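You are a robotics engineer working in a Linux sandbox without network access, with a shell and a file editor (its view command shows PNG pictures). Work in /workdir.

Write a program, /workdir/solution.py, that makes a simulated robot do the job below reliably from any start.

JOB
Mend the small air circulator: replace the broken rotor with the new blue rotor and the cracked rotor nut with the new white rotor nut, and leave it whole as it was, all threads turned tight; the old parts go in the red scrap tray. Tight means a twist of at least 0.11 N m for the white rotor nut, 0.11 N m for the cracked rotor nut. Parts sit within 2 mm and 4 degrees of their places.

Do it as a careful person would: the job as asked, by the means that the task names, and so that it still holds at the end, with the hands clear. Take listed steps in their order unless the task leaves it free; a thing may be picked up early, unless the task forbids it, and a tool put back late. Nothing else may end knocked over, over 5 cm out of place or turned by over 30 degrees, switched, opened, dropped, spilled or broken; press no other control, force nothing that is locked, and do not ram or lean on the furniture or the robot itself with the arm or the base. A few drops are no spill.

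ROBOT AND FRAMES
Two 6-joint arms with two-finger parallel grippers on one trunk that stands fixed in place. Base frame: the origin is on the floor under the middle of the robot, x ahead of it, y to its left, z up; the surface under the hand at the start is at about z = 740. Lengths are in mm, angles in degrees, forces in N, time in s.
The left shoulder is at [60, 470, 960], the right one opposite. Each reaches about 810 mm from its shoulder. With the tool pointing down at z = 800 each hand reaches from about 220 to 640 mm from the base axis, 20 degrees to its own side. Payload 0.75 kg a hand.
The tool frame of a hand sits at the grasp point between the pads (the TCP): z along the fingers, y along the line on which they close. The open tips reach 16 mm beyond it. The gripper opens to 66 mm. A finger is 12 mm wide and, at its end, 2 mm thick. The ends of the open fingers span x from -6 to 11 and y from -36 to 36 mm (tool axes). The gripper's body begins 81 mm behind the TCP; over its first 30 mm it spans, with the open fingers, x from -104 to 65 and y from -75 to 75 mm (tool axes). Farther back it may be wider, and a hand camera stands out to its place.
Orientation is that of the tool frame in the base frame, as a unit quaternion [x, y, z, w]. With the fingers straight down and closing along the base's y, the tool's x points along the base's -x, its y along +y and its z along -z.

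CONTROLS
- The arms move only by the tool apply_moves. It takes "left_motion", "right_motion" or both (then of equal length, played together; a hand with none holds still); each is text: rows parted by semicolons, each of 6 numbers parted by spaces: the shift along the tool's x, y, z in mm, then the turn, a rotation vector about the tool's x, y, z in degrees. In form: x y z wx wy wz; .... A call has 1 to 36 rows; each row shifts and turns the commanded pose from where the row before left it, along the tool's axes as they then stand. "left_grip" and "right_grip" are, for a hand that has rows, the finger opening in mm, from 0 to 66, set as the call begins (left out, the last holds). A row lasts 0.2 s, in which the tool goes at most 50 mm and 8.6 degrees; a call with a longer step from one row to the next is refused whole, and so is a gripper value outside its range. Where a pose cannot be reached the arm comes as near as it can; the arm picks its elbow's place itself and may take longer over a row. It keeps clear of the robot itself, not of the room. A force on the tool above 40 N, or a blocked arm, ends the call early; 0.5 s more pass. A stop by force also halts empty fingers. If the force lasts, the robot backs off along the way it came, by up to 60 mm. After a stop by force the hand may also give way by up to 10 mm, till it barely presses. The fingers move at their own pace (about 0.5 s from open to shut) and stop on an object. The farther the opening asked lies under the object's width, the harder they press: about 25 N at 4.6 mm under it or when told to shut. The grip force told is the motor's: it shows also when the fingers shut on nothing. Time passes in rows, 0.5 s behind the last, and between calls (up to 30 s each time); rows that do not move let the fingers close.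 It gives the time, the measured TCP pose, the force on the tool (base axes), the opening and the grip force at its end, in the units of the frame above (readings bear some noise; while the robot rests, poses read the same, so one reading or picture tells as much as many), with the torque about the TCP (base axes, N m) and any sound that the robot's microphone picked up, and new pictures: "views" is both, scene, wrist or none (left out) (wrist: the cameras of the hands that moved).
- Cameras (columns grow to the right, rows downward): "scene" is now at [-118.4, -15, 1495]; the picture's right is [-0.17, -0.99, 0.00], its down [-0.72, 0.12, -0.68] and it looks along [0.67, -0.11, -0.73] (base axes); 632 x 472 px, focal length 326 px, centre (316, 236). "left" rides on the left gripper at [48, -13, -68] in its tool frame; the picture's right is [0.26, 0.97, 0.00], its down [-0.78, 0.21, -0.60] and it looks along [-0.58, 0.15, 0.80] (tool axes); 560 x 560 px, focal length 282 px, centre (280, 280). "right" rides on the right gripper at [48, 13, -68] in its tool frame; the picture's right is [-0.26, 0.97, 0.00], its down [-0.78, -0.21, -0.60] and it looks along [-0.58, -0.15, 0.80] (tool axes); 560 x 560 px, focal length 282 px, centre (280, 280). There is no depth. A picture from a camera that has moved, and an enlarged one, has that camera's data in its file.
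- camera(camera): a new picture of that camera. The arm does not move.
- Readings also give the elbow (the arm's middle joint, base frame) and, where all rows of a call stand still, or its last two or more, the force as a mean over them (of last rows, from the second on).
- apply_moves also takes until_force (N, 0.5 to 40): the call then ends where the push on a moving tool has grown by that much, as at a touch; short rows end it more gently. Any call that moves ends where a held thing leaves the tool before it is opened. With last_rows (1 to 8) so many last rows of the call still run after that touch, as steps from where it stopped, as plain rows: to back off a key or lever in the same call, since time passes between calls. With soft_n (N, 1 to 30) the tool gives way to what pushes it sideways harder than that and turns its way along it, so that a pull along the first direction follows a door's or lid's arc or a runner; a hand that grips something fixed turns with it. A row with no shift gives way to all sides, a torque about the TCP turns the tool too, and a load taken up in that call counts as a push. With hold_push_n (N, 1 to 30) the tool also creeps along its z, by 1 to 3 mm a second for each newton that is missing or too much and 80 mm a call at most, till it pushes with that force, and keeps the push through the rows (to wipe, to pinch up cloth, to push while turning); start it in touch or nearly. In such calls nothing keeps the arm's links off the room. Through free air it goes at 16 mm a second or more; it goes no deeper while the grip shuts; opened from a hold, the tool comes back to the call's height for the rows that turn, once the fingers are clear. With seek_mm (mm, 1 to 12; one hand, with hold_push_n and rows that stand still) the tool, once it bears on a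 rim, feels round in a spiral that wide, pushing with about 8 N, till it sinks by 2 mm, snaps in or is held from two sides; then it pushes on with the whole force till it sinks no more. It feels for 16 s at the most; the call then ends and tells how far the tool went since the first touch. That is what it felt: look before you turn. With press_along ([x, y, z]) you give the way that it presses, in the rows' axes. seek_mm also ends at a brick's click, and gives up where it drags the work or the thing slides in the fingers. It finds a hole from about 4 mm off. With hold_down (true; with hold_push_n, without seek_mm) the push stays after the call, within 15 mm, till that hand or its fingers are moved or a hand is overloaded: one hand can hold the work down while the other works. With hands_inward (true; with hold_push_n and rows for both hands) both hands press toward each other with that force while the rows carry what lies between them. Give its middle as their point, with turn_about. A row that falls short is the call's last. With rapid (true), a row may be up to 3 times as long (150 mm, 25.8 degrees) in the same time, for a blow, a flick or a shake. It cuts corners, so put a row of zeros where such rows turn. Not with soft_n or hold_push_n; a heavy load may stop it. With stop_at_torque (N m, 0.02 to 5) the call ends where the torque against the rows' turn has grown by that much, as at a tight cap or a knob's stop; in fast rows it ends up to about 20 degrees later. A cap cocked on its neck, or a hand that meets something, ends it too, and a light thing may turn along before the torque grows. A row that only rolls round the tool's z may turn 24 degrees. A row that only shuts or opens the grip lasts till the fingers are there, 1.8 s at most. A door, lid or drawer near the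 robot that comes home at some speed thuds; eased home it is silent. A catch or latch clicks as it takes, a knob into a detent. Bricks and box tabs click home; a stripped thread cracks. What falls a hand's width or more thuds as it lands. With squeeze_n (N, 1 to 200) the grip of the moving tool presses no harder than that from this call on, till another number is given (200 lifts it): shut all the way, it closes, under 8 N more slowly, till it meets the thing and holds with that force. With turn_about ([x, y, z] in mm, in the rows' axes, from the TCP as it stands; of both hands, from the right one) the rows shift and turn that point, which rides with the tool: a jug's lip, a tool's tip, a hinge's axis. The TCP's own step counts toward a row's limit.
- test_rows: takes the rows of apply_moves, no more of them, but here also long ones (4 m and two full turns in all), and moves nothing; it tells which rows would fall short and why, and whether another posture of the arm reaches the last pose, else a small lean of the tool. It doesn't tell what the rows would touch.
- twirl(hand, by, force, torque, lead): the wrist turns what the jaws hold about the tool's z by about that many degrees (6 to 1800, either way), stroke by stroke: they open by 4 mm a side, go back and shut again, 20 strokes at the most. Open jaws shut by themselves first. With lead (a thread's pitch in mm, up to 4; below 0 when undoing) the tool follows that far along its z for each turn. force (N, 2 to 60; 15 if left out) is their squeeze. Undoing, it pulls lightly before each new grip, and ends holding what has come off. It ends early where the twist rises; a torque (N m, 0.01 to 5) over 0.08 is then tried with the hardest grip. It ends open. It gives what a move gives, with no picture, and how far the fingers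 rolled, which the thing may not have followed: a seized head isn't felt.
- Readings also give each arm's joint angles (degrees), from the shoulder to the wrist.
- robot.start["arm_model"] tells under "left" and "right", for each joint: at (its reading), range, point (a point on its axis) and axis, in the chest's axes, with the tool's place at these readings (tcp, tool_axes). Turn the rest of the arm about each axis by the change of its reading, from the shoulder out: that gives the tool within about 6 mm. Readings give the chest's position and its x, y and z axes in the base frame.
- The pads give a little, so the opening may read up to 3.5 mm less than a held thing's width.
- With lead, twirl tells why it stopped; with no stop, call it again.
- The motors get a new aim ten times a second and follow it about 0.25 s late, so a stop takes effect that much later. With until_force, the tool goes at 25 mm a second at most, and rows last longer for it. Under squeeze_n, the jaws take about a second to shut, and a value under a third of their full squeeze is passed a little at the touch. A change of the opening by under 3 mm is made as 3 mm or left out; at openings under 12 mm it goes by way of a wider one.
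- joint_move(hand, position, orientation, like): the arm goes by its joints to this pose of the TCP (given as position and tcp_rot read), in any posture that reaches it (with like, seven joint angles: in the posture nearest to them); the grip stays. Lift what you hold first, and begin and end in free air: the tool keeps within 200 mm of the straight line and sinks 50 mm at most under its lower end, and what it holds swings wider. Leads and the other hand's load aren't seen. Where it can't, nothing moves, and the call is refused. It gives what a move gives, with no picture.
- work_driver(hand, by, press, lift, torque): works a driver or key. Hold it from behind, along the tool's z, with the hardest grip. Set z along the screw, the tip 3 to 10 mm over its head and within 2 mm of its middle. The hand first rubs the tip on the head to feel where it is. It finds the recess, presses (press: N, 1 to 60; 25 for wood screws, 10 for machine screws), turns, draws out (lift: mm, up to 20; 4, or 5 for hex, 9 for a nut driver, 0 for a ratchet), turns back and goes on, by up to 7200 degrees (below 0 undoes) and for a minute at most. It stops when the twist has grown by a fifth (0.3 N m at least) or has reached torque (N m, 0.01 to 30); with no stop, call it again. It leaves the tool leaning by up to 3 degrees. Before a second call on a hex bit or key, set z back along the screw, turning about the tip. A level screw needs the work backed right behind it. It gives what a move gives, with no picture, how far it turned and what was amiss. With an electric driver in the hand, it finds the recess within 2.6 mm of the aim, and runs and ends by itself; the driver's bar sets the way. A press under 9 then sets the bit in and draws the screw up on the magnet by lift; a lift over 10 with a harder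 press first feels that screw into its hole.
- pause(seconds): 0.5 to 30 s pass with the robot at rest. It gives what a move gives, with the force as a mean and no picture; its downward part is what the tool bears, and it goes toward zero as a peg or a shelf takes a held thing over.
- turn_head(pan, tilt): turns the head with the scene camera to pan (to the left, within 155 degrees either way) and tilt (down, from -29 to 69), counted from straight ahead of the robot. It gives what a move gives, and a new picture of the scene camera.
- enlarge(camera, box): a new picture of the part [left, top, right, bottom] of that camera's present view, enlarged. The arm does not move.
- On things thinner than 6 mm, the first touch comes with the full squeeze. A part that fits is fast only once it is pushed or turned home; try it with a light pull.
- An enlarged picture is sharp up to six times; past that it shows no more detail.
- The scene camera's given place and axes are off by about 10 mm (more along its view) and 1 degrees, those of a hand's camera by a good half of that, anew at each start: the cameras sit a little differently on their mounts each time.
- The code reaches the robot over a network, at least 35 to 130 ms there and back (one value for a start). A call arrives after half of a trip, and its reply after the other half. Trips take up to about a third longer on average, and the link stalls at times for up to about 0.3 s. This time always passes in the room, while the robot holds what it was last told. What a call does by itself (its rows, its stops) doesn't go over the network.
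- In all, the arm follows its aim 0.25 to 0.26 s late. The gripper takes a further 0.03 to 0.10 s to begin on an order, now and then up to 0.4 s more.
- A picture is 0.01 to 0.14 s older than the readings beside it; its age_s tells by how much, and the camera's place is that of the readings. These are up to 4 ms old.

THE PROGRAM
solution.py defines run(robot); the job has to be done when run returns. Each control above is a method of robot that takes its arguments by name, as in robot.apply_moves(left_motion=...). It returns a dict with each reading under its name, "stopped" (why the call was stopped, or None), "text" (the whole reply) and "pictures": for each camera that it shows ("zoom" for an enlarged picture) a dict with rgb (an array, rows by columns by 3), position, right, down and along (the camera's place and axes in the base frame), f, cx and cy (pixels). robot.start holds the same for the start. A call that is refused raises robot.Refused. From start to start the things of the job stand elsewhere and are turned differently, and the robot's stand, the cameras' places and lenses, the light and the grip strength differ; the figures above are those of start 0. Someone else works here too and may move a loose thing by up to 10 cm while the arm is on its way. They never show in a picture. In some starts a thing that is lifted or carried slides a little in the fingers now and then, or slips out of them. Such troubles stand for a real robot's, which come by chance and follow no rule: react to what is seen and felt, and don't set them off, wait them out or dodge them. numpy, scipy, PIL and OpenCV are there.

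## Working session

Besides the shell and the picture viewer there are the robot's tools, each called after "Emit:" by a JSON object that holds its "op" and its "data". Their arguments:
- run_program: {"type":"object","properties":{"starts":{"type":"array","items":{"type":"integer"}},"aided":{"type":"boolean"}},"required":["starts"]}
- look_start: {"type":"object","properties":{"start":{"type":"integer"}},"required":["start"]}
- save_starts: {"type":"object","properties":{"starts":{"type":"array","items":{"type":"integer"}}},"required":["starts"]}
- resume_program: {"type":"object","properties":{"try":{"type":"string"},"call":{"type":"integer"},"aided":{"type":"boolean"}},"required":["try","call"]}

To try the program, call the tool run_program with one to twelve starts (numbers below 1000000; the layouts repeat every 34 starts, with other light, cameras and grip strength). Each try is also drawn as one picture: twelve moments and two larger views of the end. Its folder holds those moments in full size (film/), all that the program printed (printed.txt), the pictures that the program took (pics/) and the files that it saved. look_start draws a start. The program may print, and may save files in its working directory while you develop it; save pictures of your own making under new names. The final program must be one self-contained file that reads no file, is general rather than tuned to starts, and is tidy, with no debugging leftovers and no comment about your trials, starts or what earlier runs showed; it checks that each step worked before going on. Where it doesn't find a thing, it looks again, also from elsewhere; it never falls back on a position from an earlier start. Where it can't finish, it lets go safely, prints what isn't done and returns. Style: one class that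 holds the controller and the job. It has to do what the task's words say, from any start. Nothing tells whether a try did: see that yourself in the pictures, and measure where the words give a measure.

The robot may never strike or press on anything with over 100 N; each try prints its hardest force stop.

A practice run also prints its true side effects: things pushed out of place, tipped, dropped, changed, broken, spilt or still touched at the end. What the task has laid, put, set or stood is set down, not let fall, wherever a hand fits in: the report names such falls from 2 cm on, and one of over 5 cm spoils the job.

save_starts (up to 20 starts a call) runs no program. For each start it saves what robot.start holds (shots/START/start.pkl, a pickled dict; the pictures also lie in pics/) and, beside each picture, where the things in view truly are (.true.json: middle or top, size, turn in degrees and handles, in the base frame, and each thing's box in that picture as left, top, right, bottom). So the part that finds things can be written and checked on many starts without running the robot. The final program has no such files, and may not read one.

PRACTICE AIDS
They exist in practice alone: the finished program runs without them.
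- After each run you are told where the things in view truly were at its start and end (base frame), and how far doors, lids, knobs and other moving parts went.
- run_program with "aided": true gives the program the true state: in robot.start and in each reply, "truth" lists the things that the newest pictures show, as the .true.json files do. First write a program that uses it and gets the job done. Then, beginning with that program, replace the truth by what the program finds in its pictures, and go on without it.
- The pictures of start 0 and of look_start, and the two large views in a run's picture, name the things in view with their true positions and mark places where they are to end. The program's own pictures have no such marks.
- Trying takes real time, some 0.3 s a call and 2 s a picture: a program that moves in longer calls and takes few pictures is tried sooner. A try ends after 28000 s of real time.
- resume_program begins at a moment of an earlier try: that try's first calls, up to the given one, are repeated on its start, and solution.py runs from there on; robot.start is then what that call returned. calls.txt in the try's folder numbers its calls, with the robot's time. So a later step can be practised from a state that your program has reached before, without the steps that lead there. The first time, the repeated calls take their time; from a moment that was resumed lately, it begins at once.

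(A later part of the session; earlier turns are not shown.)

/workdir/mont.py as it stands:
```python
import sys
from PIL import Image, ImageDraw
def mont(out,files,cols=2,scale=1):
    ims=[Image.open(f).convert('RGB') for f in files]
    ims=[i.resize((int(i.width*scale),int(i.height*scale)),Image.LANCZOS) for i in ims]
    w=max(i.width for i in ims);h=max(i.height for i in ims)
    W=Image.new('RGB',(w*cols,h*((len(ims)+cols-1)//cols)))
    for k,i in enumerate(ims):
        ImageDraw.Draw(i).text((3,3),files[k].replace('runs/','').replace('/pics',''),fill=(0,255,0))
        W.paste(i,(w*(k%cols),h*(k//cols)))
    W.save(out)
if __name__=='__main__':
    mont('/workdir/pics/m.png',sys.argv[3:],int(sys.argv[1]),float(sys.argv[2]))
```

Emit:
{"op": "run_program", "data": {"starts": [9,26], "aided": true}}

```text
start 9: the program ran to its end; ended at 274 s after 184 calls; force stops 0; side effects: none; picture: runs/070_start9/film.png
truly, at the start (base frame, mm): blue rotor middle [470.0, -11.0, 763.0], turned -90.0 degrees; front guard middle [420.0, -185.0, 864.0], turned -90.0 degrees; white rotor nut middle [427.0, -346.0, 758.0], turned 66.0 degrees; guard pin middle [420.0, -93.0, 854.0], turned -90.0 degrees; guard pin middle [420.0, -277.0, 854.0], turned -90.0 degrees; broken rotor middle [413.0, -188.0, 835.0], turned -90.0 degrees; red scrap tray top [400.0, 169.0, 753.0], turned -90.0 degrees; small fan body middle [420.0, -185.0, 804.0], turned -90.0 degrees; fan parts board middle [400.0, -120.0, 750.0], turned -90.0 degrees; red scrap tray middle [400.0, 169.0, 760.0], turned -90.0 degrees; small air circulator leaflet middle [708.0, -196.0, 873.0], turned -97.0 degrees
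truly, at the end (base frame, mm): blue rotor middle [470.0, -11.0, 763.0], turned -90.0 degrees; front guard middle [420.0, -185.0, 864.0], turned -90.0 degrees; white rotor nut middle [427.0, -346.0, 758.0], turned 66.0 degrees; guard pin middle [420.0, -93.0, 854.0], turned -90.0 degrees; guard pin middle [420.0, -277.0, 854.0], turned -90.0 degrees; broken rotor middle [413.0, -188.0, 835.0], turned -90.0 degrees; red scrap tray top [400.0, 169.0, 753.0], turned -90.0 degrees; small fan body middle [420.0, -185.0, 804.0], turned -90.0 degrees; fan parts board middle [400.0, -120.0, 750.0], turned -90.0 degrees; small air circulator leaflet middle [708.0, -196.0, 873.0], turned -97.0 degrees; red scrap tray middle [400.0, 169.0, 760.0], turned -90.0 degrees

start 26: the program ran to its end; ended at 282 s after 184 calls; force stops 0; side effects: none; picture: runs/070_start26/film.png
truly, at the start (base frame, mm): blue rotor middle [520.0, 139.0, 763.0], turned -90.0 degrees; front guard middle [470.0, -35.0, 864.0], turned -90.0 degrees; white rotor nut middle [490.0, -213.0, 758.0], turned -116.0 degrees; guard pin middle [470.0, 57.0, 854.0], turned -90.0 degrees; guard pin middle [470.0, -127.0, 854.0], turned -90.0 degrees; broken rotor middle [463.0, -38.0, 835.0], turned -90.0 degrees; cracked rotor nut middle [470.0, -35.0, 858.0], turned -90.0 degrees; red scrap tray top [450.0, 319.0, 753.0], turned -90.0 degrees; small fan body middle [470.0, -35.0, 804.0], turned -90.0 degrees; fan parts board middle [450.0, 30.0, 750.0], turned -90.0 degrees; red scrap tray middle [450.0, 319.0, 760.0], turned -90.0 degrees
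truly, at the end (base frame, mm): blue rotor middle [520.0, 139.0, 763.0], turned -90.0 degrees; front guard middle [470.0, -35.0, 864.0], turned -90.0 degrees; white rotor nut middle [490.0, -213.0, 758.0], turned -116.0 degrees; guard pin middle [470.0, 57.0, 854.0], turned -90.0 degrees; guard pin middle [470.0, -127.0, 854.0], turned -90.0 degrees; broken rotor middle [463.0, -38.0, 835.0], turned -90.0 degrees; cracked rotor nut middle [470.0, -35.0, 858.0], turned -90.0 degrees; red scrap tray top [450.0, 319.0, 753.0], turned -90.0 degrees; small fan body middle [470.0, -35.0, 804.0], turned -90.0 degrees; fan parts board middle [450.0, 30.0, 750.0], turned -90.0 degrees; red scrap tray middle [450.0, 319.0, 760.0], turned -90.0 degrees; small air circulator leaflet middle [769.0, -5.0, 873.0], turned -91.0 degrees
```

```bash
cd /workdir && grep -hE "EXP|Error|resum|Setb" runs/070*/out.txt; ls runs/069_start20/*.jpg | head -9 | xargs python3 mont.py 5 0.6
```

```text
EXP j2 1 2 {} q3 42 sd r 1.11 t 0.16 dz 1.52 
EXP   r [  4   7   8 -19 -19   0 -28 -26 -19 -19  -2 -12  -8  -4 -17 -10] dz [26 13  5  0 -5 28  1  3  0 -5 22  0  5 51  0]
EXP j2 8 2 {} q3 38 sd r 0.86 t 0.35 dz 0.89 
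EXP   r [  5   2 -19 -16 -12 -22 -18 -18  -8  -7   5 -12  -8  -4   2  -1] dz [ 7 -4 -1  0 16  8  0 15  0 -4 29  5  2  3 15]
EXP j2 1 0 {} q3 42 sd r 0.97 t 0.19 dz 1.29 
EXP   r [  4   6   1  -1  -1   4  -4   1   6 -19 -19 -16 -14   4 -20 -15] dz [ 0  1  0  0  2  6 -1 24 38  4 -1 10 -2 35  1]
EXP z 1 2 {} q3 45 sd r 0.70 t 0.12 dz 0.73 
EXP   r [  3   4   2   5   7   1   0  -3  -5  -6  -5  -9 -12 -16 -12 -12] dz [13 20  1  3 27  6 16 13  8 11 13  7 13  2  0]
EXP z 8 2 {} q3 42 sd r 0.98 t 0.14 dz 0.88 
EXP   r [10  6  8 23 24 25 20 23 27 25 25 27 33 35 39 42] dz [ 0  0 19  0  0 24 -1  3 25  0  5  3  4 11 13]
EXP j2 1 2 {'until_force': 30} q3 41 sd r 1.08 t 0.23 dz 1.43 
EXP   r [16 16  9 22 22 20 -7 -6  1 17 20 -5 -6  4 17 -1] dz [ 0  1 -4  0  2 43 11 -1 -5  6 25 22 -3 -2 30]
EXP j2 1 2 {'rapid': True} q3 43 sd r 0.70 t 0.15 dz 1.08 
EXP   r [ 9 14 -4  2 14 -7 -1  1 -7 -6  0  9 -6 -4 -3 -4] dz [-1  3 -1  3 25 -1  4 33  1 -1  6 20  0 20 15]
EXP j2 1 0 {'soft_n': 30} q3 42 sd r 0.82 t 0.20 dz 0.95 
EXP   r [ -4  -4  -2 -23 -16  -9  -3 -28 -21 -14  -5  -3 -20 -19  -5 -13] dz [ 0 -1  5 -1 -1 20 21 10 -1 -6 12 21  0 -1 20]
EXP j2 8 0 {'rapid': True} q3 38 sd r 0.63 t 0.28 dz 1.06 
EXP   r [-22 -15 -10 -21  -9  -9  -8   0 -16 -11  -3  -2 -18  -6  -7  -5] dz [-1  0 -4  1  0  0 -2 36 -1 10  6 22 14  1  6]
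EXP j2 1 2 {} q3 87 sd r 0.73 t 0.08 dz 1.00 
EXP   r [ 1 11  6 19 19 27  0 18 12 12 15 15 11 14 23 23] dz [ 1 15 -1  0  8 36  0 18  0 10  0 15  0  4  0]
EXP j2 8 2 {} q3 87 sd r 0.73 t 0.53 dz 0.96 
EXP   r [ -2  -1   6  12  12  15  15   5   5 -10   4   4  -3   1   6  -9] dz [ 0  0 -2  3 16 15 12  0 32 -1  0 18  5  0 16]
EXP j2 1 0 {} q3 88 sd r 0.62 t 0.10 dz 0.54 
EXP   r [-8 -8 -7 -2 -2  0 -5 -8 -6 -8 -8 -7  1  2  9 13] dz [ 0  3 15  0  8  9 10  0 12  0 15 10  5  0  5]
EXP z 1 2 {} q3 89 sd r 0.22 t 0.09 dz 0.69 
EXP   r [ 0  2  0  0  2  4  1  1 -2 -2 -6  2  2  0  1  2] dz [13  8  0 12  8 12  0 21  0 21  9  0 17 10  9]
EXP z 8 2 {} q3 89 sd r 0.34 t 0.28 dz 0.60 
EXP   r [-3  0  1 -1 -2 -5  1  2 -2  3 -2 -4  1  7  6  5] dz [24 12  5 12  0  1  8  4  8 11  7 12  1  3 12]
EXP j2 1 2 {'until_force': 30} q3 88 sd r 0.35 t 0.19 dz 0.65 
EXP   r [ 0  0  0 11  7  8 10  7  9  9  8  8  8  7  9  9] dz [ 1 15  5  9 10  0 10  0  0 15 15  0 15  2 17]
EXP j2 1 2 {'rapid': True} q3 88 sd r 0.42 t 0.11 dz 0.71 
EXP   r [13  6  6  3  3  9  4  7 -1 -1 -1 -1 -1  1 -1 -1] dz [10  0 14  8  2 10  7 20  0  5 24  0  4 13  1]
EXP j2 1 0 {'soft_n': 30} q3 88 sd r 0.33 t 0.09 dz 0.75 
EXP   r [  0   0  -3  -4 -10  -6   3   0  -5   0  -1  -1  -5  -2  -2  -8] dz [ 4 11  7 20  0  4 13  4 16  9  0 21  1  0 20]
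EXP j2 8 0 {'rapid': True} q3 87 sd r 0.80 t 0.59 dz 1.02 
EXP   r [  1   2   4 -14 -16 -14 -11   0 -22 -24 -12 -12  -9  -9 -16 -16] dz [ 0  0 37  1  0 14  2 18 11  0  0 13  1 18  8]
```

View /workdir/pics/m.png

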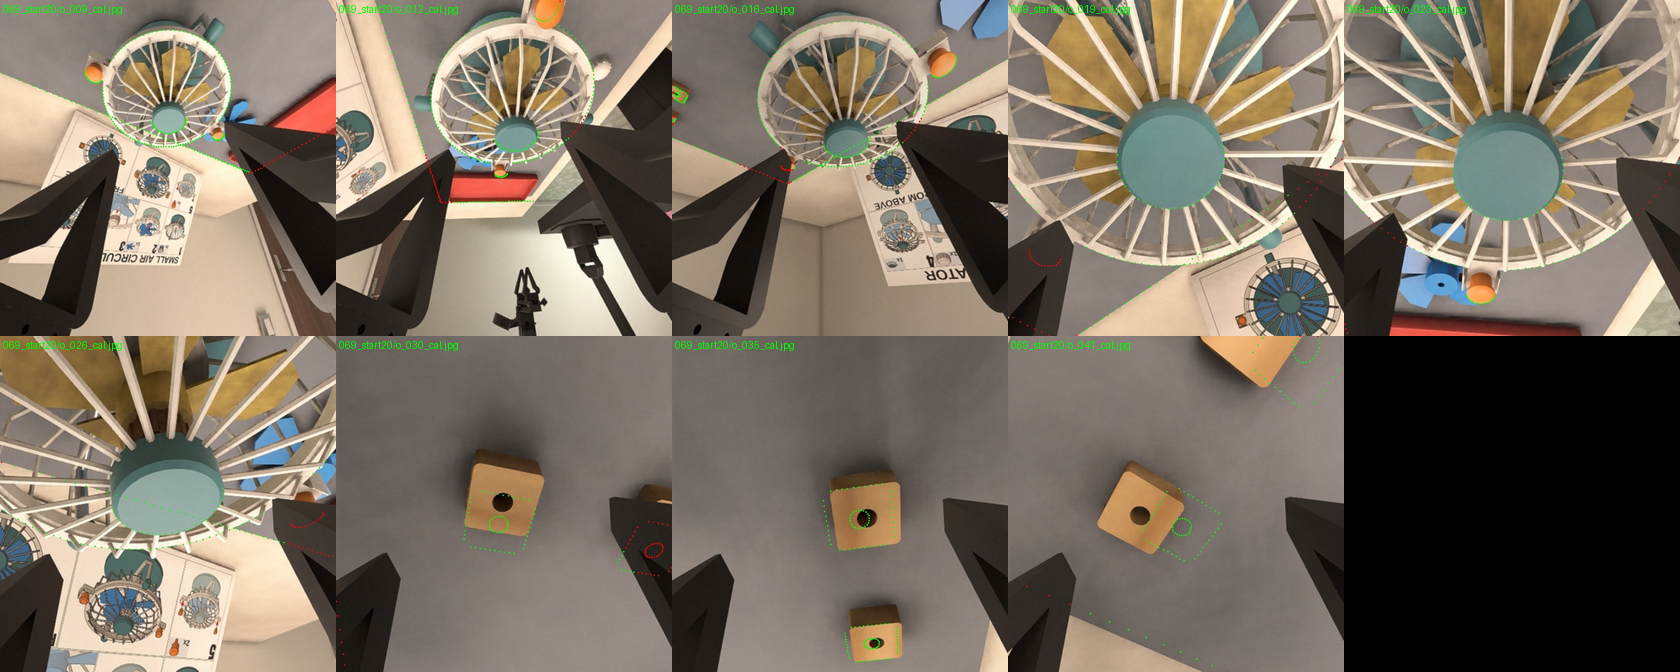

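```bash
cd /workdir && ls && wc -l src/*.py && cat src/head.py src/motion.py
```

```text
__pycache__
dev
f.sh
mk.sh
mont.py
old
pics
runs
shots
show.sh
solution.py
src
src_v1
src_v2
src_v3
src_v4
src_v5
src_v6
start0
sum.sh
  232 src/head.py
  566 src/job.py
  302 src/motion.py
  293 src/parts.py
  320 src/vision.py
 1713 total
"""Mend the small air circulator: exchange its rotor and rotor nut, and close it again.

Places are given in the work frame: its origin is on the parts board under the fan's
shaft, its axes run along the board's edges. Each arm is calibrated against the fan
with its own camera, and every part is measured in the hand before it is fitted.
"""
from contextlib import suppress
from functools import partial
from types import SimpleNamespace

import cv2
import numpy as np
from numpy.linalg import inv, norm
from scipy.spatial.transform import Rotation

# The arms: the six joints in use, their friction and sag (degrees) and stiffness (N mm / degree).
JOINTS = [0, 1, 3, 4, 5, 6]
FRICTION = np.array([0.25, 0.55, 0.55, 0.1, 0.15, 0.25])
SAG = np.array([0, -0.92, -0.6, 0, 0, 0])
SAG_PER_REACH = np.array([0, -0.0027, -0.0005, 0, 0, 0])
STIFFNESS = np.array([750, 4600, 3950, 180, 650, 180])
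# Calibration: the camera on the hand (6), the joint offsets (6) and the arm's mount (6).
FIT_SPREAD = np.array([6, 6, 6, 0.7, 0.7, 0.7, 1, 1, 1, 3, 3, 3, 18, 18, 8, 1, 1, 1])
VIEW_NOISE = np.array([0.2, 0.2, 0.2, 0.06, 0.06, 0.06])
BOARD_HEIGHT = 749
HOVER = 35
UP = np.array([0.0, 0.0, 1.0])

# Colours, as weights on the white-balanced red, green and blue, and on the redness regardless of shade.
WHITE = np.array([1, 1, 1, 0]) / 3
DARK = -WHITE
ORANGE = np.array([1.0, 0, -1, 0])
BLUE = -ORANGE
TEAL = np.array([-1.0, 1, 0, 0])
YELLOW = np.array([0, 1.0, -1, 0])
RED = np.array([0, 0, 0, 1.0])
ANY = np.zeros(4)

# The hand, in the tool's frame: one finger's edges and hull (from its pad), and corners of the body.
FINGER_EDGES = np.array([[[8.35, 1.18, 15.88], [13.77, 11.19, -9.43]],
                         [[5.95, 0.35, 16.42], [-1.98, 0.12, 15.69]],
                         [[-1.5, 0.16, 15.85], [-15.85, 3.72, -27.81]]])
FINGER_HULL = np.array([[-3, -0.3, 17.5], [9.5, -0.3, 17.5], [10, 4, 17.5], [-24, 4, -50], [27, 6, -50],
                        [27, 55, -45], [-24, 55, -45]])
FINGER_CORNERS = np.array([[11, 3, 16], [-6, 3, 16], [14, 12, -10], [20, 25, -35], [-18, 25, -35]])
BODY_CORNERS = np.array([[x, y, -81] for x in (-30, -10, 10, 30) for y in (35, 55, 75)]
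                        + [[x, y, -81] for x in (-65, -85, -106) for y in (8, 25)])
CAMERA_CORNERS = np.array([[x, y, z] for x in (-11, 11) for y in (-11, 11) for z in (0, -18)])

# The work place. Bulk is given as upright cylinders: x, y, radius, top.
BOARD = np.array([[-183.8, -308.8], [143.8, 438.8]])
HOLDERS = np.array([[-130.0, -185, 0], [-130, -245, 0]])
TRAY, TRAY_FLOOR = (129, 80), 4
GUARD_REST = np.array([-20.0, -420, -9])
LUGS = np.array([[0.0, -92, 0], [0, 92, 0]])
FAN_BULK = np.array([[0, 0, 83, 101], [0, -92, 12, 108], [0, 92, 12, 108], [-90, 0, 12, 85], [90, 0, 12, 85]])

THREAD_PITCH, THREAD_LENGTH, TIGHT = 1.0, 6.1, 0.11
STROKE = 135
PIN_CATCH = 1.1

# Outlooks for calibrating: the place looked at, heading from the arm's bearing, lean, distance.
RIGHT_OUTLOOKS = [(60 * UP, 0, 20, 200), (60 * UP, 70, 20, 150), (60 * UP, -70, 20, 150),
                  (136 * UP, -70, 5, 55), (136 * UP, 70, 5, 55), (136 * UP, 0, 30, 55),
                  (HOLDERS[1], 0, 5, 55), (HOLDERS[1], 70, 0, 55), (HOLDERS[1], -70, 0, 55)]
LEFT_OUTLOOKS = [(np.array([-60, 100, 60.0]), 0, 20, 200), (60 * UP, 0, 35, 200), (np.array([-60, 100, 60.0]), 40, 15, 150),
                 (136 * UP, 0, 45, 60)]

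# Turned parts, as (radius, height) over their foot, and the corners of one rotor blade.
PIN = [(1.56, 0), (2.82, 2.1), (2.82, 11), (7, 11), (7, 21.3), (8.5, 21.3), (8.5, 23), (5, 24.5)]
NUT = [(12.6, 0), (12.6, 12.9), (10, 16.3), (4, 17.8)]
BLADE = np.array([[u, v, 9.1 + 0.33 * v] for u, v in
                  [(24, -10.1), (46.3, -18.6), (60, -10.75), (62.5, 7.7), (51, 22.3), (24, 12.2)]])


def frame(position=(0, 0, 0), rotation=np.eye(3)):
    pose = np.eye(4)
    pose[:3, :3] = rotation
    pose[:3, 3] = position
    return pose


def spin(degrees):
    return cv2.Rodrigues(np.radians(np.asarray(degrees, float)))[0]


def nudge(step):
    """The pose for a shift in mm and a rotation vector in degrees."""
    return frame(step[:3], spin(step[3:6]))


def step_of(pose):
    return np.r_[pose[:3, 3], Rotation.from_matrix(pose[:3, :3]).as_rotvec(degrees=True)]


def carry(pose, points):
    return np.asarray(points, float) @ pose[:3, :3].T + pose[:3, 3]


def bearing(vector):
    return np.degrees(np.arctan2(vector[1], vector[0]))


def along(heading):
    return np.array([np.cos(np.radians(heading)), np.sin(np.radians(heading)), 0])


def aim(position, heading, lean=0):
    """A tool pose with the fingers down, leaning and looking toward the heading."""
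    return frame(position, spin([0, 0, heading]) @ spin([0, -lean, 0]) @ np.diag([-1.0, 1, -1]))


def shifted(pose, shift):
    return frame(shift) @ pose


def upright(place, turn=0):
    return frame(place, spin(turn * UP))


def turn_of(pose):
    return bearing(pose[:3, 0])


def wrapped(angle):
    return (angle + 180) % 360 - 180


def mirrored(points):
    return np.vstack([points, points * [1, -1, 1]])


def slopes(function, x):
    """The value of a function and its numerical Jacobian."""
    value = function(x)
    return value, np.array([(function(x + 1e-3 * unit) - value) / 1e-3 for unit in np.eye(len(x))]).T


def contrast(inner, outer, colours):
    """By how much the inner samples have more of these colours; for ANY, by how much they differ at all."""
    change = inner - outer
    return np.where(colours.any(-1), (change * colours).sum(-1), norm(change * (1.7 * WHITE + 1.5 * RED), axis=-1))


# An outline has one row for each edge point: place, tangent, outward direction, colour inside.
def ring(centre, radius, colour, count=32):
    angles = np.arange(count) * 2 * np.pi / count
    out = np.c_[np.cos(angles), np.sin(angles), np.zeros(count)]
    return np.c_[centre + radius * out, np.cross(UP, out), out, np.tile(colour, (count, 1))]


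def edge(start, end, out, colour, count):
    start, end = np.asarray(start, float), np.asarray(end, float)
    places = start + np.outer((np.arange(count) + 0.5) / count, end - start)
    return np.c_[places, np.tile(np.r_[(end - start) / norm(end - start), out, colour], (count, 1))]


def rectangle(centre, halves, colour, count):
    rows = []
    for k in range(4):
        out = along(90 * k)
        middle, side = centre + out * halves[k % 2], np.cross(UP, out) * halves[1 - k % 2] * 0.82
        rows.append(edge(middle - side, middle + side, out, colour, count))
    return np.vstack(rows)


def placed(pose, outline):
    rotation = pose[:3, :3].T
    return np.c_[carry(pose, outline[:, :3]), outline[:, 3:6] @ rotation, outline[:, 6:9] @ rotation, outline[:, 9:]]


def far_side(outline, eye):
    return outline[((outline[:, :3] - eye) * outline[:, 6:9]).sum(1) > 0]


def silhouette(profile, colour, eye):
    """The outline of an upright turned part as seen from the eye."""
    profile = np.array(profile, float)
    rows = [ring(UP * height, radius, colour, int(16 + 2 * radius)) for radius, height in profile]
    for (r0, z0), (r1, z1) in zip(profile, profile[1:]):
        cosine = (r0 + (r1 - r0) * (eye[2] - z0) / max(z1 - z0, 1e-3)) / max(norm(eye[:2]), 1e-3)
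        for side in (1, -1) if z1 - z0 > 2 and abs(cosine) < 0.98 else ():
            out = along(bearing(eye) + side * np.degrees(np.arccos(cosine)))
            rows.append(edge(out * r0 + UP * z0, out * r1 + UP * z1, out, colour, int(z1 - z0)))
    rows = np.vstack(rows)
    heights = np.union1d(profile[:, 1], np.arange(profile[0, 1], profile[-1, 1], 0.5))
    rays = rows[:, :3] - eye
    crossings = eye[:2] + rays[:, None, :2] * ((heights - eye[2]) / rays[:, 2:])[..., None]
    return rows[(norm(crossings, axis=2) > np.interp(heights, profile[:, 1], profile[:, 0]) - 0.03).all(1)]


def rotor_outline(colour, eye):
    """Five blades, less what the hub hides of them, and the bore."""
    blade = np.vstack([edge(a, b, np.cross(b - a, UP) / norm(b - a), colour, int(norm(b - a) / 3.5))
                       for a, b in zip(BLADE, BLADE[1:])])
    rows = np.vstack([placed(upright(0, 72 * k), blade) for k in range(5)])
    rays = rows[:, :3] - eye
    rows = rows[norm(eye[:2] + rays[:, :2] * (28 - eye[2]) / rays[:, 2:], axis=1) > 19]
    return np.vstack([rows, ring(28 * UP, 3.05, DARK - 0.5 * colour, 24)])


def rim_outline(height, bore, reach=101):
    """The outer edge of the fan's or the guard's rim, with the ends and holes of both lugs."""
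    rim = ring(height * UP, 82, WHITE, 120)
    rows = [rim[np.abs(rim[:, 0]) > 14]]
    for lug in LUGS:
        end = lug * reach / 92 + height * UP
        rows += [ring(lug + height * UP, bore, DARK, 20), edge(end - [7, 0, 0], end + [7, 0, 0], lug / 92, WHITE, 5)]
    return np.vstack(rows)


def tray_outline(eye):
    return rectangle(14 * UP, TRAY, RED, 20)


class Setback(Exception):
    """A step of the job did not work."""


class Mender:
    """The controller of both arms, and the job."""

    def __init__(self, robot):
        self.robot = robot
        self.now = robot.start
        self.origin = np.array([0.0, 0.0, BOARD_HEIGHT])
        self.arms = [self.make_arm("left", 1), self.make_arm("right", -1)]
        self.left, self.right = self.arms
        self.greys, self.head_error, self.twists = {}, np.eye(4), []
        self.stop = ""
        self.make_parts()

    # ------------------------------------------------------------------ kinematics

    def make_arm(self, name, side):
        model = self.now["arm_model"][name]
        axes, points = np.array(model["axis"])[JOINTS], np.array(model["point"])[JOINTS]
        shoulder = np.r_[points[0, :2], points[1, 2]]
        tool_axes = Rotation.from_matrix(np.transpose(model["tool_axes"])).as_matrix()
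        lens = Rotation.from_euler("ZYX", [90 - side * 14.87, 0, -36.62], degrees=True).as_matrix()
        arm = SimpleNamespace(
            name=name, side=side, at=np.array(model["at"])[JOINTS], limits=np.array(model["range"])[JOINTS],
            axes=axes / norm(axes, axis=1)[:, None], points=points - shoulder,
            shoulder=shoulder + np.round(self.now["chest position"]),
            tool=frame(model["tcp"] - shoulder, tool_axes), lens=frame([47.7, -side * 13.5, -68.4], lens),
            fit=np.zeros(18), doubt=np.diag(FIT_SPREAD ** 2), views=[], sag=SAG.copy(), friction=FRICTION.copy(),
            wound=0, held=None, in_step=False)
        self.read_arm(arm)
        arm.command = self.aim_for(arm, arm.q)
        return arm

    @staticmethod
    def forward(arm, q, jacobian=False):
        """The tool's pose from the shoulder; on request also its change for each degree of a joint."""
        pose, axes, points = np.eye(4), [], []
        for axis, point, turn in zip(arm.axes, arm.points, q - arm.at):
            axes.append(pose[:3, :3] @ axis)
            points.append(carry(pose, point))
            rotation = spin(axis * turn)
            pose = pose @ frame(point - rotation @ point, rotation)
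        pose = pose @ arm.tool
        if jacobian:
            return pose, np.vstack([np.radians(np.cross(axes, pose[:3, 3] - points)).T, np.transpose(axes)])
        return pose

    def inverse(self, arm, goal, q):
        for _ in range(40):
            pose, jacobian = self.forward(arm, q, True)
            error = np.r_[goal[:3, 3] - pose[:3, 3], step_of(goal @ inv(pose))[3:]]
            change = np.linalg.solve(jacobian, error)
            largest = np.abs(change).max()
            q = q + change * min(1, 15 / (largest + 1e-9))
            q[2] = max(q[2], 12)
            if largest < 0.01:
                return q
        return None

    def read_arm(self, arm):
        """Take the joints from the last reply; the tool's position refines their rounded readings."""
        angles = np.array(self.now[arm.name + "_joint angles"])[JOINTS]
        pose, jacobian = self.forward(arm, angles, True)
        miss = self.now[arm.name + "_position"] - arm.shoulder - pose[:3, 3]
        arm.q = angles + jacobian[:3].T @ np.linalg.solve(jacobian[:3] @ jacobian[:3].T + 3 * np.eye(3), miss)
        arm.gap = self.now[arm.name + "_finger_gap"]

    def mount(self, arm, fit=None):
        return frame(arm.shoulder - self.origin) @ nudge((arm.fit if fit is None else fit)[12:])

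    def tool(self, arm, q=None, fit=None):
        """Where the tool truly is, in the work frame."""
        q, fit = arm.q if q is None else q, arm.fit if fit is None else fit
        return self.mount(arm, fit) @ self.forward(arm, q + fit[6:12])

    @staticmethod
    def lens(arm, fit):
        return shifted(arm.lens, fit[:3]) @ frame(rotation=spin(fit[3:6]))

    def other(self, arm):
        return self.left if arm is self.right else self.right

    def azimuth(self, arm, place):
        return bearing(place - self.mount(arm)[:3, 3])

    def joints_for(self, arm, pose, spare=0):
        """The joint angles that put the tool at this pose, or None where the arm can't reach so far beyond it."""
        goal = inv(self.mount(arm)) @ pose
        wrist = carry(goal, [0, 0, -200])
        if not 190 + spare < norm(wrist) < 596 - spare:
            return None
        q = np.array([bearing(wrist) * arm.axes[0, 2], 15, 80, 0, 70, 0])
        q[5] = bearing(self.forward(arm, q)[:3, :3].T @ goal[:3, 0]) * np.sign(arm.axes[5] @ arm.tool[:3, 2])
        q = self.inverse(arm, goal, q)
        if q is None:
            return None
        q = q - arm.fit[6:12]
        return q if (q > arm.limits[:, 0] + 4).all() and (q < arm.limits[:, 1] - 4).all() else None

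    # ------------------------------------------------------------------ moving

    def call(self, control, **arguments):
        try:
            reply = getattr(self.robot, control)(**arguments)
        except self.robot.Refused as refusal:
            raise Setback("the robot refused a call (%s)" % refusal)
        if "left_position" in reply:
            self.now = reply
            for arm in self.arms:
                self.read_arm(arm)
        for sound in (reply.get("heard") or "").split(", "):
            if sound in ("pop", "snap"):
                self.hear_catch(sound == "snap")
        return reply

    def hear_catch(self, latched):
        """A pin's catch was heard: that of the pin at the right hand, else it is unknown which."""
        near = [pin for pin in self.pins if norm((self.seat_of(pin) - self.tool(self.right)[:3, 3])[:2]) < 30]
        for pin in near or [pin for pin in self.pins if pin.latched != latched]:
            pin.latched = latched if near else None

    def aim_for(self, arm, q):
        """The command under which the soft joints would rest at these angles, friction aside."""
        return q + arm.sag + SAG_PER_REACH * (norm(self.forward(arm, q)[:2, 3]) - 450)

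    def at_ease(self, arm):
        """The command that neither presses nor moves a joint; the present one where that is near enough."""
        present, neutral = arm.command - arm.wound, self.aim_for(arm, arm.q)
        return np.where(np.abs(present - neutral) < [0.08, 0.15, 0.25, 0.4, 0.15, 0.4], present, neutral)

    def play(self, arm, commands, grip=None, **options):
        """Command these joint angles, one a row. Tells whether all rows ran."""
        if grip is not None:
            options[arm.name + "_grip"] = float(grip)
        for first in range(0, len(commands), 36):
            batch = commands[first:first + 36]
            poses = [self.forward(arm, q) for q in [arm.command, *batch]]
            rows = [" ".join("%.3f" % v for v in step_of(inv(a) @ b)) for a, b in zip(poses, poses[1:])]
            stopped = self.call("apply_moves", **{arm.name + "_motion": ";".join(rows)}, **options)["stopped"]
            arm.command, self.stop = batch[-1], stopped or ""
            if stopped:
                arm.command, arm.wound, arm.in_step = arm.q, 0, False
            if arm.held and (arm.gap < arm.held.width - 4 or "left the tool" in self.stop):
                self.lose(arm)
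            if stopped:
                return False
        return True

    def regain_command(self, arm):
        """Rows only add up, and a stop loses their count; in free air, command an absolute pose again."""
        if not arm.in_step or not arm.held:
            pose = shifted(self.forward(arm, arm.command), arm.shoulder)
            with suppress(Setback):
                self.call("joint_move", hand=arm.name, position=pose[:3, 3].tolist(),
                          orientation=Rotation.from_matrix(pose[:3, :3]).as_quat().tolist(),
                          like=list(self.now[arm.name + "_joint angles"]))
                arm.in_step = True

    def move(self, arm, pose, pace=22, free=True, **options):
        """Go straight to the pose, leading each joint by its sag and friction. Pace is in mm a row."""
        goal = self.joints_for(arm, pose)
        if goal is None:
            raise Setback("the %s arm can't reach a place it needs" % arm.name)
        start, end = self.forward(arm, arm.q)[:3, 3], self.forward(arm, goal)[:3, 3]
        length, turn = norm(end - start), np.abs(goal - arm.q).max()
        count = int(max(2, np.sqrt(length * 12 / pace), length / pace, turn / 4) + 0.99)
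        path = [arm.q]
        for share in (1 - np.cos(np.pi * np.arange(1, count + 1) / count)) / 2:
            blend = arm.q + share * (goal - arm.q)
            q = self.inverse(arm, frame(start + share * (end - start), self.forward(arm, blend)[:3, :3]), blend)
            path.append(blend if q is None else q)
        return self.follow(arm, path, free, **options)

    def follow(self, arm, path, free=False, wound=0, **options):
        """Run through these joint angles. In free air, learn the arm's sag from where it ends."""
        lead = np.clip(arm.command - arm.wound - self.aim_for(arm, arm.q), -arm.friction, arm.friction)
        commands, arm.wound = [], wound
        for before, q in zip(path, path[1:]):
            lead = np.clip(lead + 8 * (q - before), -arm.friction, arm.friction)
            commands.append(self.aim_for(arm, q) + lead + wound)
        if not self.play(arm, self.spaced(arm, commands, 3 if options.get("rapid") else 1), **options):
            return False
        if free and arm.in_step:
            sure = np.abs(lead) >= arm.friction
            arm.sag = arm.sag + 0.6 * sure * np.clip(path[-1] - arm.q, -0.8, 0.8) * [0, 1, 1, 0, 0, 0]
        return True

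    def spaced(self, arm, commands, haste=1):
        """Put in further rows wherever a step would be too long for one, and two in which the arm comes to rest."""
        rows, last = [], arm.command
        for q in commands:
            step = step_of(inv(self.forward(arm, last)) @ self.forward(arm, q))
            rows.extend(np.linspace(last, q, int(max(norm(step[:3]) / 42, norm(step[3:]) / 7.5) / haste) + 2)[1:])
            last = q
        return rows + [last, last]

    def travel(self, arm, pose, **options):
        """Rise to a safe height, cross over, and come down to the pose."""
        here = self.tool(arm)
        height = (140 if self.guard.state == "fitted" else 118) + 22 + (arm.held.grip + 16 if arm.held else 16)
        if norm((pose - here)[:2, 3]) < 25 and abs(wrapped(turn_of(pose) - turn_of(here))) < 20:
            height = min(height, max(here[2, 3], pose[2, 3]))
        if here[2, 3] < height - 8:
            self.move(arm, self.raised(arm, here, height), free=False)
        self.regain_command(arm)
        stops = [self.raised(arm, pose, height), pose] if pose[2, 3] < height - 8 else [pose]
        if not all(self.move(arm, stop, **options) for stop in stops):
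            raise Setback("the %s arm was stopped on its way" % arm.name)

    def rise(self, arm, distance, **options):
        here = self.tool(arm)
        self.move(arm, self.raised(arm, here, here[2, 3] + distance), free=False, **options)

    def raised(self, arm, pose, height):
        """The pose brought to this height, leaning outward as far as the reach needs."""
        place = np.r_[pose[:2, 3], height]
        hinge = along(self.azimuth(arm, place) - 90)
        for lean in range(0, 41, 2):
            high = frame(place, spin(hinge * lean) @ pose[:3, :3])
            if self.joints_for(arm, high, 4) is not None:
                break
        return high

    def levers(self, arm, point):
        """How far a point on the tool goes for a degree of each joint."""
        pose, jacobian = self.forward(arm, arm.q + arm.fit[6:12], True)
        swing = np.radians(np.cross(jacobian[3:].T, pose[:3, :3] @ point)).T
        return self.mount(arm)[:3, :3] @ (jacobian[:3] + swing)

    def winding(self, arm, point, push):
        """How far each joint's command must lead for the point to push down with this force."""
        return -push * np.degrees(self.levers(arm, point)[2]) / STIFFNESS

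    def creep(self, arm, point, goal, push=0, sticky=1):
        """One fine step of a point on the tool, by waist, shoulder and wrist alone.

        The other joints stay stuck in their friction, so they add no error. Gives the change asked of each joint.
        """
        change = np.zeros(6)
        used = [0, 1, 4]
        change[used] = np.linalg.solve(self.levers(arm, point)[:, used], goal - carry(self.tool(arm), point))
        change *= np.abs(change) > [0.025, 0.06, 1, 1, 0.08, 1]
        command = np.where(change, self.aim_for(arm, arm.q + change) + np.sign(change) * arm.friction * sticky, self.at_ease(arm))
        arm.wound = self.winding(arm, point, push)
        self.play(arm, self.spaced(arm, [command + arm.wound]))
        return change

    def slant(self, arm, point):
        """The way that a point on the tool goes as the shoulder alone lifts it by a millimetre."""
        lever = self.levers(arm, point)[:, 1]
        return lever / lever[2]

    def settle(self, arm, point, goal, slack=0.6, tries=10):
        """Bring a point on the tool to the goal in free air, learning what it takes to move each joint either way.

        A small miss in height is left, if the shoulder alone would lead from there to the goal. Gives the miss.
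        """
        for attempt in range(tries + 1):
            miss = carry(self.tool(arm), point) - goal
            left = self.slant(arm, point) * miss[2] * (abs(miss[2]) < 1.4)
            if norm(miss - left) < slack or attempt == tries:
                return miss
            before = arm.q
            asked = self.creep(arm, point, goal + left)
            way, drift = np.sign(asked), (arm.q - before)[2]
            short = way * (before + asked - arm.q)
            short = np.clip(np.where(short > 0.8 * np.abs(asked), np.maximum(short, 0.1), short), -0.5, 0.5)
            arm.sag = arm.sag + 0.35 * short * way
            arm.sag[2] -= (drift + 0.3 * FRICTION[2] * np.sign(drift)) * (abs(drift) > 0.08)
            arm.friction = np.clip(arm.friction + 0.35 * short * [1, 0, 0, 0, 1, 0], FRICTION / 2, FRICTION + 0.3)

    def descend(self, arm, point, level, force, way=UP, through=None, stride=2):
        """Step a point on the tool down to this level, unless it bears with this force first. Yields after each step.

        The shoulder makes the steps, and the wrist keeps to a line; they shake it so that its friction doesn't count.
        """
        push, idle = 0, 1.5
        place = carry(self.tool(arm), point)
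        through = place if through is None else through
        for _ in range(24):
            step = min(place[2] - level, stride)
            if step < 0.6 or push > force + 4:
                return
            self.creep(arm, point, through + (place[2] - step - through[2]) * way, push, [1, 1, 1, 1, 0, 1])
            before, place = place, carry(self.tool(arm), point)
            short, borne = step - (before - place)[2], self.now[arm.name + "_wrist_force"][2]
            yield place
            if short < 0.3 * step:
                idle = min(idle, borne)
            elif short > 0.6 * step and borne > idle + force:
                return
            push += 0.7 * short * max(1, force / 6 * (short > 0))

    def lower(self, arm, point, level, force, way=UP):
        """Descend as far as it goes. Gives the height reached."""
        list(self.descend(arm, point, level, force, way))
        return carry(self.tool(arm), point)[2]

    def rock(self, arm, angle):
        """Roll the hand to and fro while it bears on."""
        shares = np.sin(np.linspace(0, 2 * np.pi, 13))
        self.play(arm, [arm.command + np.eye(6)[5] * angle * share for share in shares[1:]])

    def set_grip(self, arm, opening, **options):
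        self.play(arm, [arm.command], grip=opening, **options)

    def relax(self, arm):
        """Stop pressing: command the pose that the arm has."""
        command, arm.wound = self.at_ease(arm), 0
        self.play(arm, self.spaced(arm, [command]))

    def park(self, arm):
        pose = aim(arm.shoulder - self.origin + [260, 0, 30], 0)
        if norm((self.tool(arm) - pose)[:3, 3]) > 40:
            self.travel(arm, pose)
```

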